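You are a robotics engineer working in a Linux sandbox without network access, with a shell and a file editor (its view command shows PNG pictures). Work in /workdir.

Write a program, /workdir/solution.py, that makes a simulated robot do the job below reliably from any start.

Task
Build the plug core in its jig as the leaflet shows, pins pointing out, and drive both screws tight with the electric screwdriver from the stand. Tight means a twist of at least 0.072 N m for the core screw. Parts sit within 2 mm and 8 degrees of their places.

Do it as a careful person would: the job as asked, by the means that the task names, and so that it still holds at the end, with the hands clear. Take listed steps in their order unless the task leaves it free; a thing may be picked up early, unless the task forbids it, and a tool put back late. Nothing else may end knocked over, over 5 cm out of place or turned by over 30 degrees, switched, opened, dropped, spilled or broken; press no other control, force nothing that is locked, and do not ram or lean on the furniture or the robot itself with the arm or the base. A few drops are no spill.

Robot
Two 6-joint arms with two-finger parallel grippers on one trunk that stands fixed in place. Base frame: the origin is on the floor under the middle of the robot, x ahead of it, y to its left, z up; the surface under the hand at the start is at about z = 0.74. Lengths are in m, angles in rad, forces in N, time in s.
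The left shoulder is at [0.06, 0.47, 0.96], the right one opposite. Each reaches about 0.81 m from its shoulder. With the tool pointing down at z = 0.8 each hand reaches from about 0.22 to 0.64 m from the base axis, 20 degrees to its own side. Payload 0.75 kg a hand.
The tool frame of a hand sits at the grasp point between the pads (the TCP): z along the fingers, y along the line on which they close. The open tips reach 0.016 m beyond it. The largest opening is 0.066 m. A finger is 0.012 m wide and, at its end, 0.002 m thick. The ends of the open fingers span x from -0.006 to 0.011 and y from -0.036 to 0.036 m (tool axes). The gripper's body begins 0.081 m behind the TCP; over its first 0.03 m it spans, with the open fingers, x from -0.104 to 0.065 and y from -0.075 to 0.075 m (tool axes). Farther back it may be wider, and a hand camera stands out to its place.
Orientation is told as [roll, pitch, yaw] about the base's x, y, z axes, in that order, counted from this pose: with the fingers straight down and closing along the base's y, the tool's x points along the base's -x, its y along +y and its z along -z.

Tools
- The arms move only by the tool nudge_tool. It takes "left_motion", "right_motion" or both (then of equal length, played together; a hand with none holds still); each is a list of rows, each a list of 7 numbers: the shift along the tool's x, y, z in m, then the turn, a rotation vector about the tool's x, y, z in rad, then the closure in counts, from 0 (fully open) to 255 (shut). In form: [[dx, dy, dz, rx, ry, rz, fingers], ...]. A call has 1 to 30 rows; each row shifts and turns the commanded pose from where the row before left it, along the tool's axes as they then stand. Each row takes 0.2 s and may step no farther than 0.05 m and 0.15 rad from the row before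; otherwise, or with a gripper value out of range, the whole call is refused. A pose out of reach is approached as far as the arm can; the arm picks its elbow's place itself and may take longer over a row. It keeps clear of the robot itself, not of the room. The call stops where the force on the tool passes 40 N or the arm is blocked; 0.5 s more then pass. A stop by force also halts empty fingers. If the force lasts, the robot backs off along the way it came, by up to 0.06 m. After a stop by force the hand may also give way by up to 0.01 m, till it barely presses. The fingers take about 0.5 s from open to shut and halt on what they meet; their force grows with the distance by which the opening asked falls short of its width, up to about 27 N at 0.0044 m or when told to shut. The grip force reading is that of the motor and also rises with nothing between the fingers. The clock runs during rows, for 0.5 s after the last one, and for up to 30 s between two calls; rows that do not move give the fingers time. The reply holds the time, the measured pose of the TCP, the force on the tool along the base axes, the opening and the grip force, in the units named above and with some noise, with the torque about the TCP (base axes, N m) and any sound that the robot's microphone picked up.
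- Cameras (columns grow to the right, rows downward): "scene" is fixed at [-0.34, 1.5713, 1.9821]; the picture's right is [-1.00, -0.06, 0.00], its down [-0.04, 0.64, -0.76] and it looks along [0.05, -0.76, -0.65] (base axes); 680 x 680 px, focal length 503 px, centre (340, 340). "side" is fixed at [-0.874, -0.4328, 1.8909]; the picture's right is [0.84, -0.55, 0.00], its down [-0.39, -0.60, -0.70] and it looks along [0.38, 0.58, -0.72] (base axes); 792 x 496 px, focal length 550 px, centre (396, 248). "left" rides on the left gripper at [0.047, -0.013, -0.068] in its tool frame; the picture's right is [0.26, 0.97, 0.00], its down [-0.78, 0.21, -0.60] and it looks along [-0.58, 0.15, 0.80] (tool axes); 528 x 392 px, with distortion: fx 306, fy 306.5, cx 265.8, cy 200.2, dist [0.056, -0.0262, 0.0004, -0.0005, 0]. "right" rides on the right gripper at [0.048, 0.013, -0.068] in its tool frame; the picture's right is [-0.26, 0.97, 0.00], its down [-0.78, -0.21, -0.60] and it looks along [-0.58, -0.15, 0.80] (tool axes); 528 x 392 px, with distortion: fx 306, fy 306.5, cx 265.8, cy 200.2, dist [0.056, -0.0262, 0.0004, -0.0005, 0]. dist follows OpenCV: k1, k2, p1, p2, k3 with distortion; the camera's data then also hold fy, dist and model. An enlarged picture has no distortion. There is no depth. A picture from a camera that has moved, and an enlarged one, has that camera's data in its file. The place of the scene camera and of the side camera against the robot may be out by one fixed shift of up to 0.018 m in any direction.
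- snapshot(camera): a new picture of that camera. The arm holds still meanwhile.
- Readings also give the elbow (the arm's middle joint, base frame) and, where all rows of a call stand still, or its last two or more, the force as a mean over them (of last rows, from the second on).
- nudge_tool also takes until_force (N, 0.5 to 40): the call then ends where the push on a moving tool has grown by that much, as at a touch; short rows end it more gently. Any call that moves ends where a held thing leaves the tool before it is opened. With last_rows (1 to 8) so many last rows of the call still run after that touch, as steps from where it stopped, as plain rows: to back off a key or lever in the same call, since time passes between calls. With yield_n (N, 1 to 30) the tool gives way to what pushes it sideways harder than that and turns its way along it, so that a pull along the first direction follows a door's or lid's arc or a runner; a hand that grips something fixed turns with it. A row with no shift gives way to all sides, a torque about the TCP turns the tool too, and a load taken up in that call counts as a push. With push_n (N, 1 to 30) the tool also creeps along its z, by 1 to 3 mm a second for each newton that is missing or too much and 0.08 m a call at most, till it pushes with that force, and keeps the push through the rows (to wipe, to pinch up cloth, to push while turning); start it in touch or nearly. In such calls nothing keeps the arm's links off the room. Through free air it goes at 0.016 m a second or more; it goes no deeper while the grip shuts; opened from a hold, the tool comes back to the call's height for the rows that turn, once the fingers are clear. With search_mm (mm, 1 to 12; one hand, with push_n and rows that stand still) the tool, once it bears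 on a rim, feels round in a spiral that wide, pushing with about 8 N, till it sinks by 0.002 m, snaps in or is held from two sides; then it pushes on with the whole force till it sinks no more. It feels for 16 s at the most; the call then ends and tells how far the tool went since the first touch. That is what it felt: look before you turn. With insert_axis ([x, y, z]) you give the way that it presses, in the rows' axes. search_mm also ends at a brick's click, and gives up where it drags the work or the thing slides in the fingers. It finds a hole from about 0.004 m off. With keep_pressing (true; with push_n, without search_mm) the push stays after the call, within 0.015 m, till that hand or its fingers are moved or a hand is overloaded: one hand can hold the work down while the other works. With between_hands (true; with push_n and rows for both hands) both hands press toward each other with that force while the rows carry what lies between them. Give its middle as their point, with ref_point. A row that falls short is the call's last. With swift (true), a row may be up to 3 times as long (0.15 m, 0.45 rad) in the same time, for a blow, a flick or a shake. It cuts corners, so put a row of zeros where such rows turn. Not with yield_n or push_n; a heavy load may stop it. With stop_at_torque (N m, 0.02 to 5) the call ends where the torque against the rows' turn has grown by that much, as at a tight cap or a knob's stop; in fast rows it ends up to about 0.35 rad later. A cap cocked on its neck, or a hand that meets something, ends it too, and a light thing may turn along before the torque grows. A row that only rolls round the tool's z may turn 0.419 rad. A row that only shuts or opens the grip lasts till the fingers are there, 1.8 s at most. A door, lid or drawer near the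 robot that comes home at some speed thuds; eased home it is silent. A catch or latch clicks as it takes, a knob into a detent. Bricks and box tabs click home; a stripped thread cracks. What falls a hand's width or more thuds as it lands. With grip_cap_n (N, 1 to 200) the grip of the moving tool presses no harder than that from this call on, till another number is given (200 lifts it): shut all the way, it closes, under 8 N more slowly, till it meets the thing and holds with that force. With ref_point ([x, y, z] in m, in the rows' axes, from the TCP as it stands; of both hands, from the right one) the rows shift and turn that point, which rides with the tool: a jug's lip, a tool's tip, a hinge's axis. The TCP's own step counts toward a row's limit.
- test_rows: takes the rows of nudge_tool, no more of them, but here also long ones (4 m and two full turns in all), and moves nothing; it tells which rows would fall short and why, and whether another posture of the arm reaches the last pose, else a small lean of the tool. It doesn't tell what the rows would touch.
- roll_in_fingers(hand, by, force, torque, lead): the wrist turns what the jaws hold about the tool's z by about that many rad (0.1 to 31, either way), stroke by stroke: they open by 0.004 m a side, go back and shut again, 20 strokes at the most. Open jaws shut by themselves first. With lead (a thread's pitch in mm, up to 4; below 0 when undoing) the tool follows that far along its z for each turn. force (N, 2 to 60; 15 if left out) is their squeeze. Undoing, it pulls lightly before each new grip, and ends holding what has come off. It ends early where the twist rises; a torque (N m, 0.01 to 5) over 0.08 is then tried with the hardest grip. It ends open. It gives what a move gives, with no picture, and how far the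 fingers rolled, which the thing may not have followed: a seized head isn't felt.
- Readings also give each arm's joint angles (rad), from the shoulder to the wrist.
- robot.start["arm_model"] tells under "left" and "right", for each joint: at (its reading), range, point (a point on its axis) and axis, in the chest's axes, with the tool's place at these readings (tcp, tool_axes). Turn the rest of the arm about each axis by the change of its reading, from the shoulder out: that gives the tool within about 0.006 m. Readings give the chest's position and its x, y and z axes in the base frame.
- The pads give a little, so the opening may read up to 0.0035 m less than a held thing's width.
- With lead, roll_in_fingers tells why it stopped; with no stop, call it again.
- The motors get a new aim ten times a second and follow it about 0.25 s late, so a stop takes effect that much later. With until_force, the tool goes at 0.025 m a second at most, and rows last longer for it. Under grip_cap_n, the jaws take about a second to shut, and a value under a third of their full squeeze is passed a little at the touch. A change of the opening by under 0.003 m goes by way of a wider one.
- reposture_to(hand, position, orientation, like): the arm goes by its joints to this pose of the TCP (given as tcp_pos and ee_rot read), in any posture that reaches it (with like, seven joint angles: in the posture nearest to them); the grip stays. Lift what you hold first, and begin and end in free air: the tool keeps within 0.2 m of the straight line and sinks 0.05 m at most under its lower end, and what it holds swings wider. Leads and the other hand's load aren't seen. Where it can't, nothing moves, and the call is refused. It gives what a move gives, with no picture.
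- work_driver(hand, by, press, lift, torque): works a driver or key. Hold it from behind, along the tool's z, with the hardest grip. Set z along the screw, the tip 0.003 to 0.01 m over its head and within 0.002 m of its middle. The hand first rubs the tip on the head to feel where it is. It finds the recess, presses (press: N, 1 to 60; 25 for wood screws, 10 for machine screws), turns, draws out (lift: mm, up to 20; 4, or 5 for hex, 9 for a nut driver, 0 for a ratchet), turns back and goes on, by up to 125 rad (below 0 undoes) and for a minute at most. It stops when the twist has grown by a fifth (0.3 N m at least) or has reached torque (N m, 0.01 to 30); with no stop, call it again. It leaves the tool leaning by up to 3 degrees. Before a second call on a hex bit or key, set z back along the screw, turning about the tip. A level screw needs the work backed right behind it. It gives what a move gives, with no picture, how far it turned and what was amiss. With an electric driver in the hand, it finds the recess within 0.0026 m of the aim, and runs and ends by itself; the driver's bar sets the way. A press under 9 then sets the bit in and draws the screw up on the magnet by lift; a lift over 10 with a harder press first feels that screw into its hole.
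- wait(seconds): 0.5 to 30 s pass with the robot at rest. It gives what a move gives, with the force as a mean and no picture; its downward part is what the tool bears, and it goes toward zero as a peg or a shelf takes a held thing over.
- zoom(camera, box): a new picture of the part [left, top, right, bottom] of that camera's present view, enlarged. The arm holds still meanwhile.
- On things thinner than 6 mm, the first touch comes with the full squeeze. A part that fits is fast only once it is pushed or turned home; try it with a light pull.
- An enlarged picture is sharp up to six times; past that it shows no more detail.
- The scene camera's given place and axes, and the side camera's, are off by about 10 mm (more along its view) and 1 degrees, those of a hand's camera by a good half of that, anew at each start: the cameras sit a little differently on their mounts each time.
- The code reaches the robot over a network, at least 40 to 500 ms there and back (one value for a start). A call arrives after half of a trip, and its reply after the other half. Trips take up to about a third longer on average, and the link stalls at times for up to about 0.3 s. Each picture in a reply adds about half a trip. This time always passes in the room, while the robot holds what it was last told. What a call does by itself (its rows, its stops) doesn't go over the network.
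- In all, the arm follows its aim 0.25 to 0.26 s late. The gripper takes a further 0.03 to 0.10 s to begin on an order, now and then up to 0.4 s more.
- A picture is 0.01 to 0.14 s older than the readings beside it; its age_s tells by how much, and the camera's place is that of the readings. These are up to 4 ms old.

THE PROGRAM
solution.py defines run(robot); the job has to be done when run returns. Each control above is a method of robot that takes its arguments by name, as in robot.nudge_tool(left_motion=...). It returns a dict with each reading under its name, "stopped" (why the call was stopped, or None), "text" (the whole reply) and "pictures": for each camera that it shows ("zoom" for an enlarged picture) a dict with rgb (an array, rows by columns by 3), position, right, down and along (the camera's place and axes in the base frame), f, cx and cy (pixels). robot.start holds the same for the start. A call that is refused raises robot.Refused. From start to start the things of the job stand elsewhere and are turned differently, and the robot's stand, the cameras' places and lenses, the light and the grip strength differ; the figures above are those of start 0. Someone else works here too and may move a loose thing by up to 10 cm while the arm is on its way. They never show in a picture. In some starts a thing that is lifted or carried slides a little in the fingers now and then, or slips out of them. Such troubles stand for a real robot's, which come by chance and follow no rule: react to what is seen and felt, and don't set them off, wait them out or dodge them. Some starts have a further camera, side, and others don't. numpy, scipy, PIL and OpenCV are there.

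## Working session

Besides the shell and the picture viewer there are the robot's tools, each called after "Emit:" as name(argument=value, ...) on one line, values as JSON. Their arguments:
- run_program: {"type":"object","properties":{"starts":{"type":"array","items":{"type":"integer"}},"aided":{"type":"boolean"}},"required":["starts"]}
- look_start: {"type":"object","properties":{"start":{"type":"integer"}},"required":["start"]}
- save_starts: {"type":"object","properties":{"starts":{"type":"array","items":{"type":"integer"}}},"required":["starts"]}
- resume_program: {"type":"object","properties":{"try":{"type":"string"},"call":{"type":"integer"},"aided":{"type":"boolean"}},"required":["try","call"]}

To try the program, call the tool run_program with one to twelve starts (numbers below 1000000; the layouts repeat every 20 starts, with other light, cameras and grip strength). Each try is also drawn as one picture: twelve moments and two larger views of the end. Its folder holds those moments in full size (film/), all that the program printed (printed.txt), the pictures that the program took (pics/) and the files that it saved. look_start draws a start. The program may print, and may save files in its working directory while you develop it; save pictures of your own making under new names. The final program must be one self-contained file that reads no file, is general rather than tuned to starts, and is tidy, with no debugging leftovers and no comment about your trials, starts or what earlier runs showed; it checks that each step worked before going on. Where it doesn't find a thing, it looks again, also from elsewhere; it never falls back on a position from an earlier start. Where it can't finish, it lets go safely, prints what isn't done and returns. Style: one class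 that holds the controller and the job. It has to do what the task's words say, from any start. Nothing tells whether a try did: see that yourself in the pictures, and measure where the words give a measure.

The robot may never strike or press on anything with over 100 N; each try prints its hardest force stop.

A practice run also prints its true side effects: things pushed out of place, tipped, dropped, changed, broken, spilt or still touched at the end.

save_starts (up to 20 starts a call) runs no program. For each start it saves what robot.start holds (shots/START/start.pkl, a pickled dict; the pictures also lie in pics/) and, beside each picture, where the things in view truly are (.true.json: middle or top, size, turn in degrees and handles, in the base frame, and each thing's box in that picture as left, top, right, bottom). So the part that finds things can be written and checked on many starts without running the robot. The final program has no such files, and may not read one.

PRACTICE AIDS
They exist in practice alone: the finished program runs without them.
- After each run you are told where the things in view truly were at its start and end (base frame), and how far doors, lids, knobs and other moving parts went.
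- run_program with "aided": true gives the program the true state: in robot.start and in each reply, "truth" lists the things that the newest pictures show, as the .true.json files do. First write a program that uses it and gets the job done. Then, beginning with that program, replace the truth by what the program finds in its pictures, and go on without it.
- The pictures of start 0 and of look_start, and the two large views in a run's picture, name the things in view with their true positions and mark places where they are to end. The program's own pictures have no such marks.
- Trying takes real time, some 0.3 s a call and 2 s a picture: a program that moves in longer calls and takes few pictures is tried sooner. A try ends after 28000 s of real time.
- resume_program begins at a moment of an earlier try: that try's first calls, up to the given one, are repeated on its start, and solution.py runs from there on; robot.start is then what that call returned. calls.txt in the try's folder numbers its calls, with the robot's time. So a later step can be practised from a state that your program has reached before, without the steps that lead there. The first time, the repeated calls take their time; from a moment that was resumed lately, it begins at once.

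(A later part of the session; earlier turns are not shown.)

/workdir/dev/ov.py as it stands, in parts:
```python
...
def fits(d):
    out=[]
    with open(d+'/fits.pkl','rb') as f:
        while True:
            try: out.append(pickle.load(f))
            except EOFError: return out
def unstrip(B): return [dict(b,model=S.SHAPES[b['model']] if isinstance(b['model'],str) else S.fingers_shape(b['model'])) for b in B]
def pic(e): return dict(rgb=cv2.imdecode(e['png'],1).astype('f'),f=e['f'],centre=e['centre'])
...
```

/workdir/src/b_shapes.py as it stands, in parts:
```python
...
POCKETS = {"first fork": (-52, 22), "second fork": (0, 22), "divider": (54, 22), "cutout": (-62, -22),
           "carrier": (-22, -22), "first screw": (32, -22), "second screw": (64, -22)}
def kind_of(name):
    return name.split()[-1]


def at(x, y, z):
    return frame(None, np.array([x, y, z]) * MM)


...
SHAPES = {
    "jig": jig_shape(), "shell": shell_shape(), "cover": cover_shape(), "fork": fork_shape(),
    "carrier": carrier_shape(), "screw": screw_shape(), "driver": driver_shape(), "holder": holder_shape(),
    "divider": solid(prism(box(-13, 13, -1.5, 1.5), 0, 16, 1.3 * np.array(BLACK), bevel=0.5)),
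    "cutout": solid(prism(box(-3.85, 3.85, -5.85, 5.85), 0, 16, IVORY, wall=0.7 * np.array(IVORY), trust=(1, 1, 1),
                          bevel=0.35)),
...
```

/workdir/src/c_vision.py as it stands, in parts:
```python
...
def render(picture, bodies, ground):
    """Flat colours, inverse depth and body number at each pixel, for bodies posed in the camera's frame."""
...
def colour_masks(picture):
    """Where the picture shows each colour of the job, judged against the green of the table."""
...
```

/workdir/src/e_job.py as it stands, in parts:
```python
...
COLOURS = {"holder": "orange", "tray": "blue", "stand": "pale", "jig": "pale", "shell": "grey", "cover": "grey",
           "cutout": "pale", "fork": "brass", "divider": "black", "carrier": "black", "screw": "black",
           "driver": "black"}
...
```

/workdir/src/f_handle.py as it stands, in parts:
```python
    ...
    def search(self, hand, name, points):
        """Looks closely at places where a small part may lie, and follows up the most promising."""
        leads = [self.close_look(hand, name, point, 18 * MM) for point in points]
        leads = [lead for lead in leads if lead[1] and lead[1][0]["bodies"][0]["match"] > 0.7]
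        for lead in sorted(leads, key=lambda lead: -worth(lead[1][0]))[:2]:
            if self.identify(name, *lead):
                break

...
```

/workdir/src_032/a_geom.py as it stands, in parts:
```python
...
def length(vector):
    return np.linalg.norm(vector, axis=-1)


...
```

```bash
cd /workdir && grep -h -B1 -E "SITS (shell|cover)" runs/03[3-6]_start*/log.txt | grep -v '^--' | paste - - | sed -E 's/.*SITS (\w+) (\w+)$/& \1/' | python3 -c "
import sys,re
from collections import defaultdict
d=defaultdict(list)
for l in sys.stdin:
    n=l.split()[-1]; ok=l.split()[-2]; m=re.search(n+r' ([0-9.]+)/',l); d[n,ok].append(m and m.group(1))
for k in d: print(k,sorted(x for x in d[k] if x)[:14],len(d[k]))
"; for r in runs/03[3-6]_start*; do awk '/STEP drive/{p=1} /STEP return/{p=0} p' $r/log.txt | grep -E "study.*cover" | grep driver | sed -E 's/.*cover ([0-9.]+)\/.*/\1/' | sort | head -2 | tr '\n' ' '; echo -n "| "; done; echo; ./lg 36_35 330 420 170 "approach|travel|CHECK|TRUTH" | head -50
```

```text
('shell', 'True') ['0.79', '0.81', '0.81', '0.81', '0.83', '0.83', '0.85', '0.86', '0.88', '0.89', '0.90', '0.91', '0.92', '0.92'] 33
('cover', 'True') ['0.72', '0.79', '0.79', '0.80', '0.81', '0.82', '0.84', '0.84', '0.84', '0.84', '0.85', '0.86', '0.86', '0.87'] 22
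('cover', 'False') ['0.78'] 1
('shell', 'False') ['0.88', '0.88', '0.93'] 3
0.80 0.82 | 0.81 0.84 | 0.84 0.85 | 0.81 0.86 | 0.61 0.84 | 0.80 0.81 | 0.77 0.78 | 0.86 0.87 | 0.80 0.81 | 0.81 0.82 | 0.80 0.83 | 0.84 0.86 | | | | 0.84 0.89 | 0.83 0.83 | 0.81 0.83 | 0.83 0.90 | 0.91 0.92 | 0.79 0.83 | 0.84 0.87 | 0.89 0.89 | 0.30 0.31 | 
[330]lower 7 (0.1 -0.0 0.0|0.2 0.1 0.0) [-0.8  0.1  0.2] 
[333]pinch cutout 12 17.9
[333]MISHAP the fingers missed the cutout
[338]PLAN cutout right lean 30 (np.int64(12), 0) at (316.9 -128.6 744.1|-0.2 -0.0 -68.1) holder 0.2s
[341]study r holder 0.96/920 (0.1 0.1 -0.4|-0.0 0.0 -0.0) cutout 0.76/185 (0.1 1.1 -0.0|-0.1 0.0 0.2) carrier 0.97/463 (0.3 -0.1 -0.0|-0.1 0.2 0.3)
[344]study r holder 0.98/1000 (-0.2 -0.3 -0.6|0.0 -0.0 -0.0) cutout 0.78/255 (0.0 1.7 -0.0|-0.2 -0.0 -0.4) carrier 1.00/9 (-0.2 -0.0|-0.2)
[355]lower 7 (0.2 0.1 -0.0|0.3 0.1 0.3) [-1.  -0.5  1.4] 
[358]pinch cutout 12 18.1
[358]MISHAP the fingers missed the cutout
[363]PLAN cutout right lean -24 (np.int64(12), 0) at (316.6 -128.8 744.1|-0.2 -0.0 -68.1) holder 0.2s
[367]study r holder 0.94/845 (0.4 -0.4 -0.6|-0.1 -0.0 0.3) cutout 0.35/305 (-0.4 0.2 0.0|0.1 -0.1 -0.5) carrier 1.00/35 (-0.2 0.3|-0.3)
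[368]study r holder 0.95/800 (0.3 0.2 -0.1|-0.1 -0.0 0.2) cutout 0.35/250 (-0.3 0.4|-0.1) carrier 1.00/25 (-0.4 0.1|0.3)
[368]MISHAP the cutout is not where it was
[375]study r holder 1.00/1152 (-0.4 0.7 0.4|0.0 -0.3 -0.1)
[375]study r jig 1.00/457 (0.6 -1.0 -0.6|-0.4 -0.1 -0.0)
[376]study r holder 1.00/2011 (-0.2 0.2 0.4|-0.1 -0.2 -0.1) carrier 0.97/456 (0.3 0.6 -0.0|-0.1 0.0 0.6) 1screw 0.98/105 (0.2 -0.3 0.0|-1.0 -1.3 -0.0) 2screw 0.95/115 (0.
[377]close r cutout [ 329.29 -180.15  762.67] [] 2.1s
[378]study r holder 1.00/2079 (-0.1 0.0 0.1|-0.1 -0.2 -0.0) carrier 0.95/460 (0.4 0.5 -0.0|-0.1 0.1 0.9) 1screw 0.92/100 (0.2 -0.3 0.0|-1.0 -1.0 -0.0) 2screw 0.92/110 (0.
[379]close r cutout [ 340.34 -174.52  762.44] [] 2.0s
[381]study r holder 1.00/935 (0.2 -0.0 0.5|-0.2 -0.4 0.0)
[385]study r holder 1.00/1474 (0.7 -0.7 0.5|-0.2 -0.1 -0.1) carrier 0.97/483 (-0.5 -0.4 -0.0|0.0 -0.1 -0.9) 1screw 1.00/95 (-0.1 -0.1 0.0|-0.9 -0.8 -0.0)
[386]close r cutout [ 343.02 -175.35  762.85] [] 2.2s
[389]study r holder 1.00/1349 (-0.6 -0.3 0.1|-0.1 -0.1 0.2) carrier 0.98/495 (0.3 0.5 0.0|-0.0 0.1 2.0) 1screw 0.91/40 (-0.1 0.2 0.0|0.5 -0.5 0.0)
[390]close r cutout [ 327.78 -179.22  761.91] [] 2.1s
[391]close r cutout [291.14 168.04 745.87] ['F0.87/600', 'F0.87/590', 'F0.69/450'] 0.4s
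[396]close l cutout [289.88 159.77 745.69] ['F0.96/525', 'F0.96/525', 'F0.88/525'] 0.5s
[398]close l cutout [289.88 159.77 745.69] ['F0.99/665', 'F0.98/640', 'F0.97/650'] 0.9s
[398]IDENT cutout True 6s F773 [0.84 0.96 0.98] [290. 160. 748.] t0; F772 [0.84 0.97 0.98] [290. 159. 748.] t0; TRUE [(290, 158, 748, 0)]
[398]PLAN cutout left lean 18 (np.int64(12), 0) at (289.6 159.6 740.0|0.0 0.0 -155.4) None 0.2s
[401]study l cutout 0.95/335 (0.2 -0.5 2.8|0.1 -0.0 -0.9)
[404]study l cutout 0.93/460 (-0.3 -0.4 1.5|0.1 -0.1 -0.4)
[416]lower 7 (-0.7 -0.1 -0.3|0.0 0.4 -0.0) [-0.5 -0.3  1.4] 
[418]pinch cutout 12 10.8
```

```bash
cd /workdir && for s in 35 66 51; do grep -E "study . holder.*(cutout|divider)" runs/036_start$s/log.txt | head -2 | sed -E 's/\([^)]*\)//g' | cut -c1-220; done; grep -h -E "study . holder.*fork" runs/03[3-6]_start*/log.txt | sed -E 's/\([^)]*\)//g' | awk -F'[][]' '$2<45' | grep -o -E "cutout [0-9.]+" | sort | uniq -c | awk '{printf "%s×%s ",$3,$1}'; echo;  grep -h -E "study . holder.*fork" runs/03[3-6]_start*/log.txt | sed -E 's/\([^)]*\)//g' | awk -F'[][]' '$2<45' | grep -o -E "(fork|divider|carrier|screw) [0-9.]+" | sort -k2 | head -20 | tr '\n' ';'; echo; grep -n -E "MISHAP" runs/036_start{51,66,79}/log.txt | grep -v bit; python dev/ov.py 36_35 37 38 39 344
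```

```text
[38]   study r holder 1.00/1485  first fork 0.88/171  second fork 0.99/153  divider 0.98/215  cutout 0.74/90  carrier 0.98/453  first screw 1.00/100  second screw 1.00/75 
[115]   study r holder 0.97/935  first fork 0.99/170  second fork 0.92/96  cutout 0.72/250  carrier 0.92/521 
[35]   study r holder 0.98/1430  first fork 0.93/121  second fork 0.91/166  divider 0.99/306  cutout 0.38/240  carrier 1.00/422  first screw 1.00/105  second screw 1.00/110 
[37]   study r holder 0.96/1565  first fork 0.83/124  second fork 0.88/168  divider 0.93/330  carrier 0.98/390  first screw 0.98/85  second screw 0.95/95  cutout 0.21/185 
[36]   study r holder 0.99/1682  first fork 0.85/166  second fork 0.94/156  divider 0.99/260  cutout 0.24/220  carrier 0.96/446  first screw 1.00/100  second screw 0.98/90 
[38]   study r holder 0.94/1390  first fork 0.85/107  second fork 0.95/207  divider 0.97/299  carrier 0.96/396  first screw 0.89/95  second screw 0.91/95  cutout 0.20/150 
0.07×1 0.08×1 0.10×1 0.11×1 0.12×1 0.13×1 0.17×1 0.20×3 0.21×2 0.22×2 0.23×1 0.24×2 0.25×4 0.27×2 0.28×4 0.29×3 0.31×3 0.32×5 0.34×2 0.35×1 0.36×2 0.38×2 0.43×1 0.44×1 0.60×1 0.62×1 0.67×1 0.74×1 1.00×1 
divider 0.57;divider 0.67;divider 0.69;divider 0.73;fork 0.78;divider 0.80;fork 0.81;fork 0.81;fork 0.82;fork 0.82;fork 0.82;fork 0.82;fork 0.82;fork 0.83;fork 0.84;fork 0.84;fork 0.84;fork 0.85;fork 0.85;fork 0.85;
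runs/036_start51/log.txt:231:[278] MISHAP the divider is not where it was
runs/036_start66/log.txt:230:[268] MISHAP the cutout is not where it was
runs/036_start79/log.txt:299:[361] MISHAP no hand can get at the cutout
runs/036_start79/log.txt:768:[980] MISHAP stopped in row 6 (right hand): the held thing left the tool; the commanded pose is now the measured one
```

View /workdir/v/m.png

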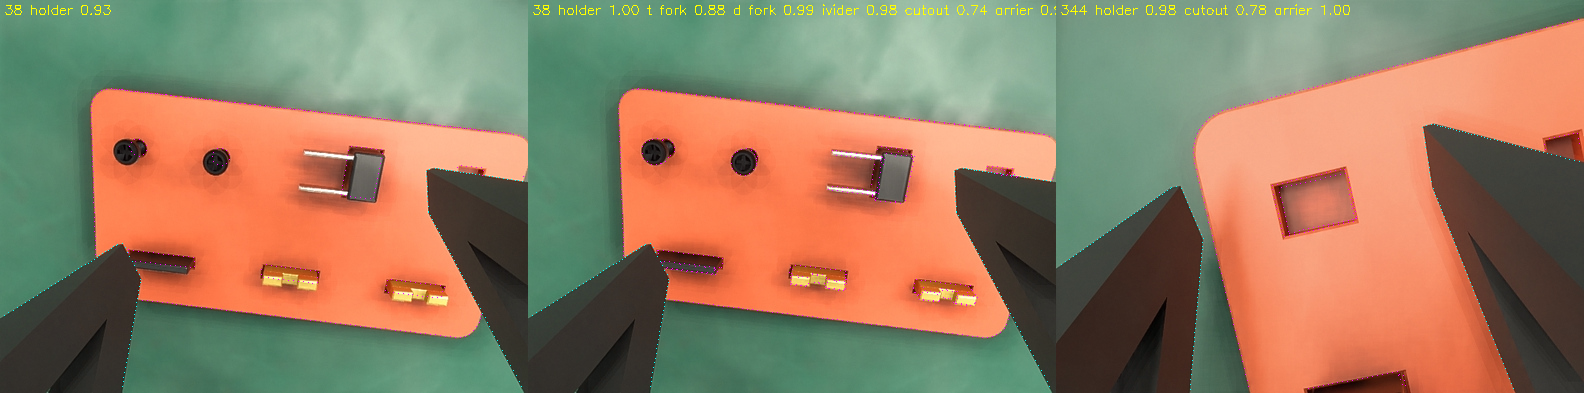

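```bash
cd /workdir && ./lg 36_51 270 300 200 "approach|travel|CHECK|TRUTH" | head -22; echo; ./lg 36_66 262 290 200 "approach|travel|CHECK|TRUTH|study . (hold|jig|stand|tray)" | head -14; echo; ./lg 36_79 290 470 200 "approach|travel|CHECK|TRUTH|study|close|lower|stir" | head -30; python dev/ov.py 36_51 277 278
```

```text
[274]study r jig 0.93/1725 (0.6 -0.5 -0.3|0.1 -0.3 -0.3) shell 0.87/2205 (-0.1 -0.2|-0.4) 1fork 0.90/217 (-0.4 0.3|-1.3) 2fork 0.91/216 (0.2 0.1 0.3|0.4 0.9 0.6)
[274]SITS 2fork True
[274]STEP fit divider
[274]PLAN divider right lean 30 (np.int64(26), 0) at (381.6 -197.5 744.2|-0.1 0.0 -93.5) holder 0.3s
[277]study r holder 1.00/960 (-0.3 0.7 0.2|0.0 -0.1 -0.0) divider 0.63/235 (0.5 -0.6 0.0|0.1 0.1 -2.2) carrier 1.00/40 (-0.5 -0.3 0.0|0.1 -0.1 -0.6) 1screw 0.90/105 (-0.3 0.1 -0.0|-0.9 0.9 0.0) 2screw
[278]study r holder 1.00/1075 (0.0 -0.0 -0.2|-0.1 0.1 -0.0) divider 0.55/175 (0.6 -0.8 0.0|0.1 0.1 -0.1) carrier 0.96/95 (-0.4 -0.3 0.0|0.0 -0.1 -1.3) 1screw 0.94/80 (-0.2 0.1 -0.0|-0.9 0.8 0.0) 2scre
[278]MISHAP the divider is not where it was
[285]study r holder 0.99/875 (0.6 0.2 0.3|-0.2 -0.4 -0.1)
[285]study r stand 0.99/660 (-1.4 -1.1 0.9|0.3 -0.0 0.3)
[286]study r holder 0.98/1426 (-0.1 0.1 -0.0|-0.2 -0.1 -0.0) carrier 0.97/285 (-0.4 0.3 0.0|-0.0 -0.2 1.0) 1screw 0.93/95 (0.1 0.3 -0.0|0.8 -0.1 0.0) 2screw 0.95/105 (-0.1 0.1 0.0|0.1 -0.7 -0.0)
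[287]close r divider [ 383.68 -196.24  753.21] ['F0.90/265', 'L1.00/275', 'L0.80/278'] 2.3s
[288]study r jig 0.98/642 (-1.0 -1.7 0.8|-0.0 0.1 -0.2) shell 0.82/595 (-0.0 -0.0|-0.6) 1fork 0.85/130 (0.1 -0.1|-0.8) 2fork 0.03/20 (0.0 0.0|0.1)
[289]close r divider [433.79  -6.16 757.64] ['L0.87/327', 'L0.81/151', 'L0.81/150'] 2.6s
[290]study r holder 0.97/1055 (0.0 -0.1 -0.0|-0.1 -0.0 0.0) carrier 1.00/35 (-0.4 0.1 0.0|-0.0 -0.1 1.4) 1screw 0.89/100 (0.1 0.4 -0.0|1.1 -0.3 0.0) 2screw 0.97/105 (0.0 0.1 0.0|0.2 -1.0 -0.0)
[291]close r divider [ 399.31 -209.83  755.67] ['F0.98/225', 'L1.00/255', 'L0.97/210'] 2.1s
[293]study r holder 0.98/1242 (-0.0 -1.0 0.8|-0.1 -0.0 -0.0) carrier 0.89/46 (-0.5 0.0 0.0|-0.0 -0.1 1.0) 1screw 0.92/120 (-0.2 -0.2 -0.0|-0.7 0.9 -0.0) 2screw 0.97/115 (-0.0 0.1 -0.0|0.2 -0.9 0.0)
[294]close r divider [ 382.01 -196.08  750.89] ['F0.97/330', 'L1.00/360', 'L0.97/270'] 2.0s
[296]study r holder 0.96/1215 (-0.1 0.5 0.3|0.0 -0.2 0.1) 1screw 0.96/110 (0.0 0.1 0.0|-0.6 -1.6 0.0) 2screw 0.88/115 (0.0 -0.6 -0.0|-2.5 -2.7 -0.0)
[297]close r divider [ 382.01 -196.08  750.89] ['F0.96/330', 'F0.92/290', 'L0.88/419'] 2.6s
[297]IDENT divider True 9s F420 [0.97 0.97 0.96] [ 381. -197.  752.] t0; F415 [0.96 0.95 0.96] [ 381. -197.  752.] t0; TRUE [(381, -201, 752, 0)]
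[297]PLAN divider right lean 30 (np.int64(26), 0) at (381.2 -197.0 744.2|0.0 0.0 -94.3) None 0.2s

[264]SITS divider True
[264]STEP fit cutout
[264]PLAN cutout right lean 12 (np.int64(12), 0) at (308.7 -138.1 743.9|-0.3 0.1 -110.8) holder 0.2s
[268]MISHAP the cutout is not where it was
[277]close r cutout [ 292.64 -189.44  762.35] [] 2.3s
[279]close r cutout [ 281.1  -184.68  762.28] [] 2.3s
[283]close r cutout [ 294.2  -191.22  762.19] [] 2.2s
[285]close r cutout [ 282.34 -186.66  761.47] [] 2.2s
[289]close r cutout [ 409.59 -185.53  745.36] ['F1.00/535', 'F1.00/535', 'F0.99/540'] 0.7s

[313]SITS 2fork True
[313]STEP fit divider
[313]PLAN divider right lean -12 (np.int64(26), 0) at (436.9 -288.8 744.2|0.0 0.0 -55.7) holder 0.2s
[330]pinch divider 26 24.8
[336]HOLD divider True (-1.4 0.0 -0.0|-0.0 -3.0 0.3) tilt 0>3 true 0
[338]held True (-1.1 -1.6 34.6|0.1 0.2 0.2)
[341]held True (-1.5 -0.9 17.9|10.1 3.0 -0.2)
[341]FEEL divider [ 1. -1.]
[361]SITS divider True
[361]STEP fit cutout
[361]MISHAP no hand can get at the cutout
[408]IDENT cutout True 5s F769 [0.96 0.85 0.98] [557.  49. 748.] t0; F766 [0.97 0.85 0.97] [557.  49. 748.] t0; TRUE [(560, 48, 748, 0)]
[408]PLAN cutout left lean -54 (np.int64(12), 0) at (556.7 49.0 740.0|0.0 0.0 -90.7) None 0.2s
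[424]pinch cutout 12 11.0
[430]HOLD cutout True (-1.6 0.1 -0.0|-0.0 -3.0 0.1) tilt 0>3 true 0
[432]held True (-0.2 -1.4 39.6|0.3 -0.1 -0.9)
[435]held True (-0.9 -2.0 17.3|4.7 6.1 0.8)
[435]FEEL cutout [ 1. -1.]
[460]HOLD cutout True (0.2 -0.2 0.0|0.0 -3.0 -0.1) tilt 0>3 true 2
[462]held True (-1.3 1.3 40.0|0.3 -0.3 -0.5)
[466]held True (-0.6 -1.3 17.7|5.2 2.0 0.3)
[466]FEEL cutout [ 0.3 -1. ]
```

View /workdir/v/m.png

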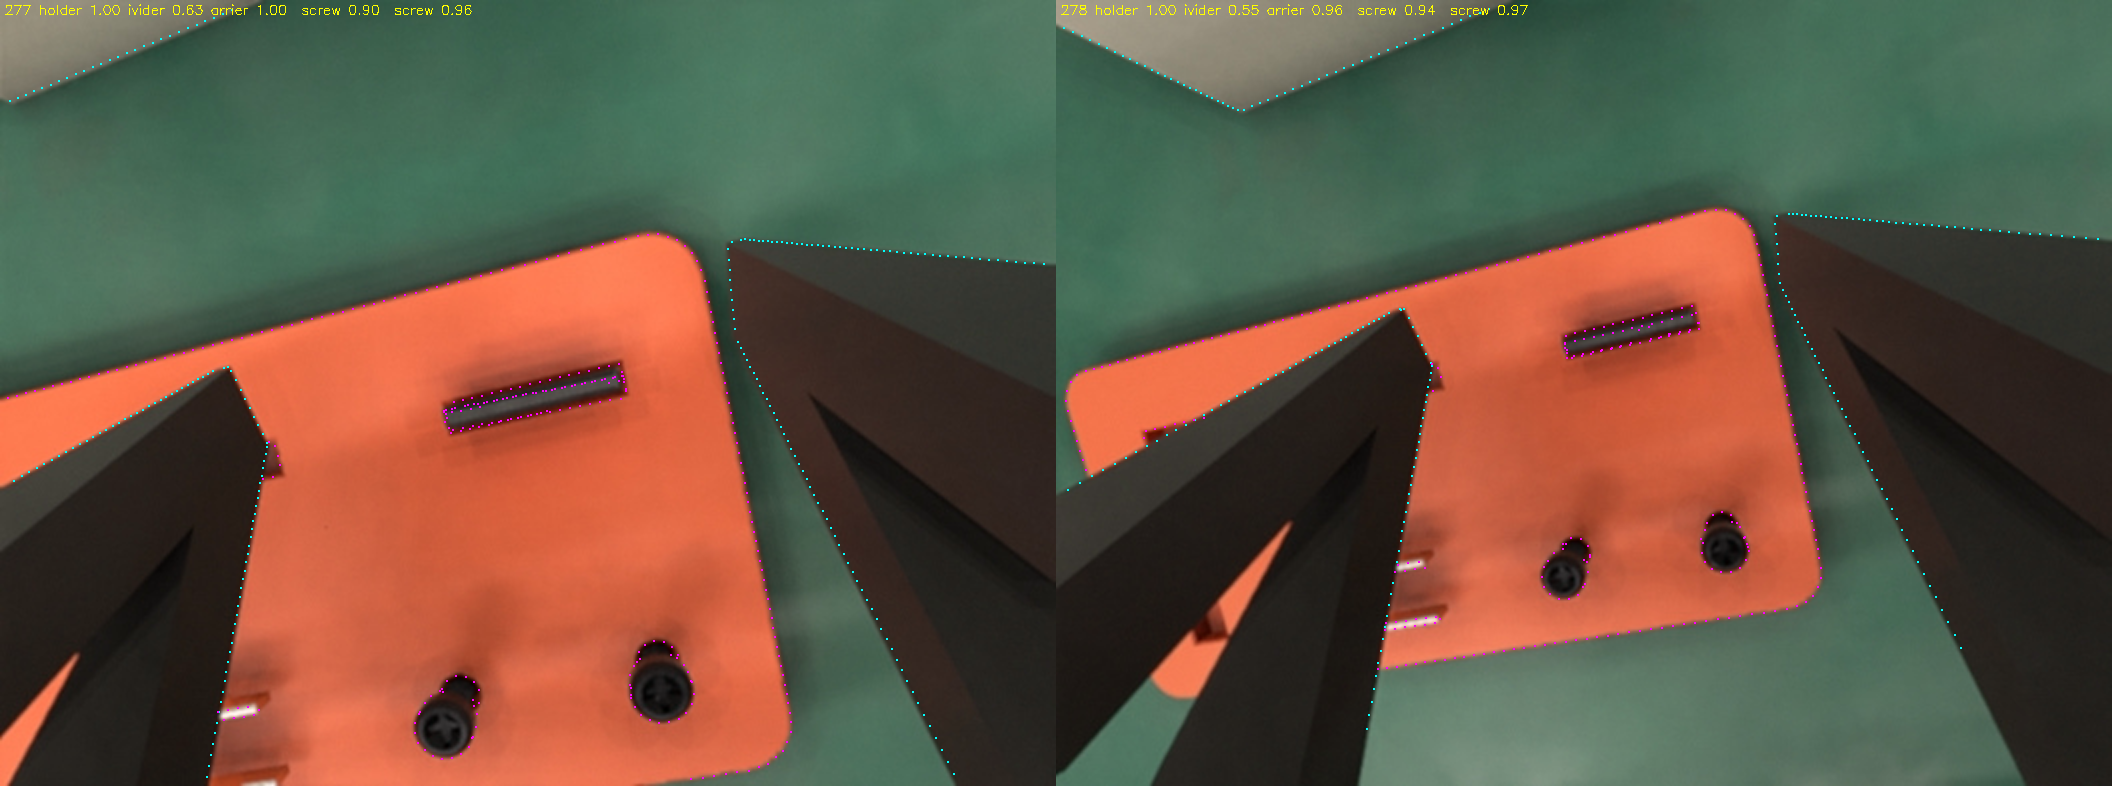

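```bash
cd /workdir/dev && cat > c1.py <<'E'
from ov import *
from collections import defaultdict
R=defaultdict(list)
for d in sorted(glob.glob('/workdir/runs/03[36]_start*')):
    F=[e for e in fits(d) if e['tag']=='study' and 'holder' in e['groups'] and len(e['groups'])>1]
    for e in F[:30]:
        B=unstrip(e['out']); H=[b for b in B if b['name']=='holder'][0]
        if H['match']<.8: continue
        p=pic(e); m=S.colour_masks(p)
        here={b['name']:b for b in B if b['name'] in S.POCKETS and b['fitted']}
        B2=[b for b in B if b['name'] not in S.POCKETS]; n0=len(B2); st=[]
        for n,xy in S.POCKETS.items():
            P=H['pose']@S.at(*xy,4); known=[b for b in B if b['name']==n]
            present=n in here and n!='cutout' and S.length(here[n]['pose'][:3,3]-P[:3,3])<.003
            absent=n=='cutout' or bool(known) and S.length(known[0]['pose'][:3,3]-P[:3,3])>.06
            B2.append(dict(model=S.SHAPES[S.kind_of(n)],pose=here[n]['pose'] if n in here else P)); st.append((n,present,absent))
        own=S.render(p,B2,S.GREEN)[2]
        for k,(n,pr,ab) in enumerate(st):
            a=own==n0+k
            if a.sum()>150 and (pr or ab): R[S.kind_of(n),pr].append((m[S.COLOURS[S.kind_of(n)]][a].mean(),m['orange'][a].mean(),d[-10:],e['n']))
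for k in sorted(R):
    v=np.array([r[:2] for r in R[k]]); q=(0,2,10,50,90,98,100)
    print(k,len(v),'own',np.percentile(v[:,0],q).round(2),'orange',np.percentile(v[:,1],q).round(2))
print(sorted(R['cutout',False],reverse=True)[:12])
E
time python c1.py
```

```text
('carrier', False) 50 own [0. 0. 0. 0. 0. 0. 0.] orange [0.   0.   0.19 0.9  1.   1.   1.  ]
('carrier', np.True_) 393 own [0.   0.   0.04 0.19 0.52 0.58 0.74] orange [0.   0.   0.01 0.08 0.21 0.63 0.96]
('cutout', False) 286 own [0. 0. 0. 0. 0. 0. 0.] orange [0.01 0.04 0.26 0.6  0.81 0.97 1.  ]
('divider', False) 72 own [0.   0.   0.   0.   0.   0.01 0.02] orange [0.   0.01 0.11 0.45 0.77 0.87 1.  ]
('divider', np.True_) 319 own [0.   0.09 0.16 0.34 0.49 0.61 0.89] orange [0.   0.   0.01 0.02 0.09 0.17 0.34]
('fork', False) 175 own [0.   0.   0.   0.   0.06 0.17 0.49] orange [0.   0.04 0.1  0.48 0.93 1.   1.  ]
('fork', np.True_) 590 own [0.19 0.35 0.48 0.76 0.92 0.99 1.  ] orange [0.   0.   0.02 0.16 0.44 0.55 0.72]
('screw', False) 34 own [0.   0.   0.   0.   0.   0.   0.01] orange [0.14 0.17 0.23 0.69 0.77 0.85 0.91]
('screw', np.True_) 736 own [0.   0.37 0.46 0.58 0.68 0.76 0.84] orange [0.   0.   0.   0.04 0.09 0.15 0.26]
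[(np.float64(0.0), np.float64(1.0), '33_start34', 51), (np.float64(0.0), np.float64(1.0), '33_start32', 558), (np.float64(0.0), np.float64(1.0), '33_start21', 57), (np.float64(0.0), np.float64(0.9852216748768473), '36_start35', 180), (np.float64(0.0), np.float64(0.9849137931034483), '33_start41', 55), (np.float64(0.0), np.float64(0.9711191335740073), '33_start34', 135), (np.float64(0.0), np.float64(0.9646324549237171), '36_start37', 139), (np.float64(0.0), np.float64(0.9514563106796117), '33_start41', 43), (np.float64(0.0), np.float64(0.9498834498834499), '33_start34', 41), (np.float64(0.0), np.float64(0.9262032085561497), '36_start45', 78), (np.float64(0.0), np.float64(0.9099326599326599), '36_start35', 389), (np.float64(0.0), np.float64(0.9008097165991903), '36_start45', 75)]
real	0m13.867s
user	0m12.563s
sys	0m1.938s
```

```bash
cd /workdir/dev && sed -i "s/m\[S.COLOURS\[S.kind_of(n)\]\]\[a\]/(m[S.COLOURS[S.kind_of(n)]]|m['grey'])[a]/; s/^print(sorted.*/print([(k,round(r[0],2),*r[2:]) for k in R if k[1] for r in R[k] if r[0]<.2])/" c1.py && python c1.py | cut -c1-900
```

```text
('carrier', False) 50 own [0. 0. 0. 0. 0. 0. 0.] orange [0.   0.   0.19 0.9  1.   1.   1.  ]
('carrier', np.True_) 393 own [0.   0.   0.28 0.54 0.68 0.76 0.93] orange [0.   0.   0.01 0.08 0.21 0.63 0.96]
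('cutout', False) 286 own [0. 0. 0. 0. 0. 0. 0.] orange [0.01 0.04 0.26 0.6  0.81 0.97 1.  ]
('divider', False) 72 own [0.   0.   0.   0.   0.   0.01 0.02] orange [0.   0.01 0.11 0.45 0.77 0.87 1.  ]
('divider', np.True_) 319 own [0.   0.14 0.29 0.38 0.56 0.66 0.89] orange [0.   0.   0.01 0.02 0.09 0.17 0.34]
('fork', False) 175 own [0.   0.   0.   0.   0.06 0.17 0.49] orange [0.   0.04 0.1  0.48 0.93 1.   1.  ]
('fork', np.True_) 590 own [0.19 0.41 0.53 0.76 0.92 0.99 1.  ] orange [0.   0.   0.02 0.16 0.44 0.55 0.72]
('screw', False) 34 own [0.   0.   0.   0.   0.   0.   0.01] orange [0.14 0.17 0.23 0.69 0.77 0.85 0.91]
('screw', np.True_) 736 own [0.   0.44 0.5  0.58 0.7  0.77 0.84] orange [0.   0.   0.   0.04 0.09 0.15 0.26]
[(('fork', np.True_), np.float64(0.19), '36_start66', 111), (('divider', np.True_), np.float64(0.18), '33_start21', 201), (('divider', np.True_), np.float64(0.0), '33_start27', 117), (('divider', np.True_), np.float64(0.15), '33_start28', 233), (('divider', np.True_), np.float64(0.11), '33_start34', 189), (('divider', np.True_), np.float64(0.2), '33_start34', 266), (('divider', np.True_), np.float64(0.19), '33_start59', 112), (('divider', np.True_), np.float64(0.18), '33_start59', 114), (('divider', np.True_), np.float64(0.16), '33_start59', 245), (('divider', np.True_), np.float64(0.0), '36_start23', 94), (('divider', np.True_), np.float64(0.0), '36_start23', 97), (('divider', np.True_), np.float64(0.13), '36_start37', 207), (('divider', np.True_), np.float64(0.14), '36_start38', 259), (('divider', np.True_), np.float64(0.09), '36_start64', 198), (('carrier', np.True_), np.float64(0.0),
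```

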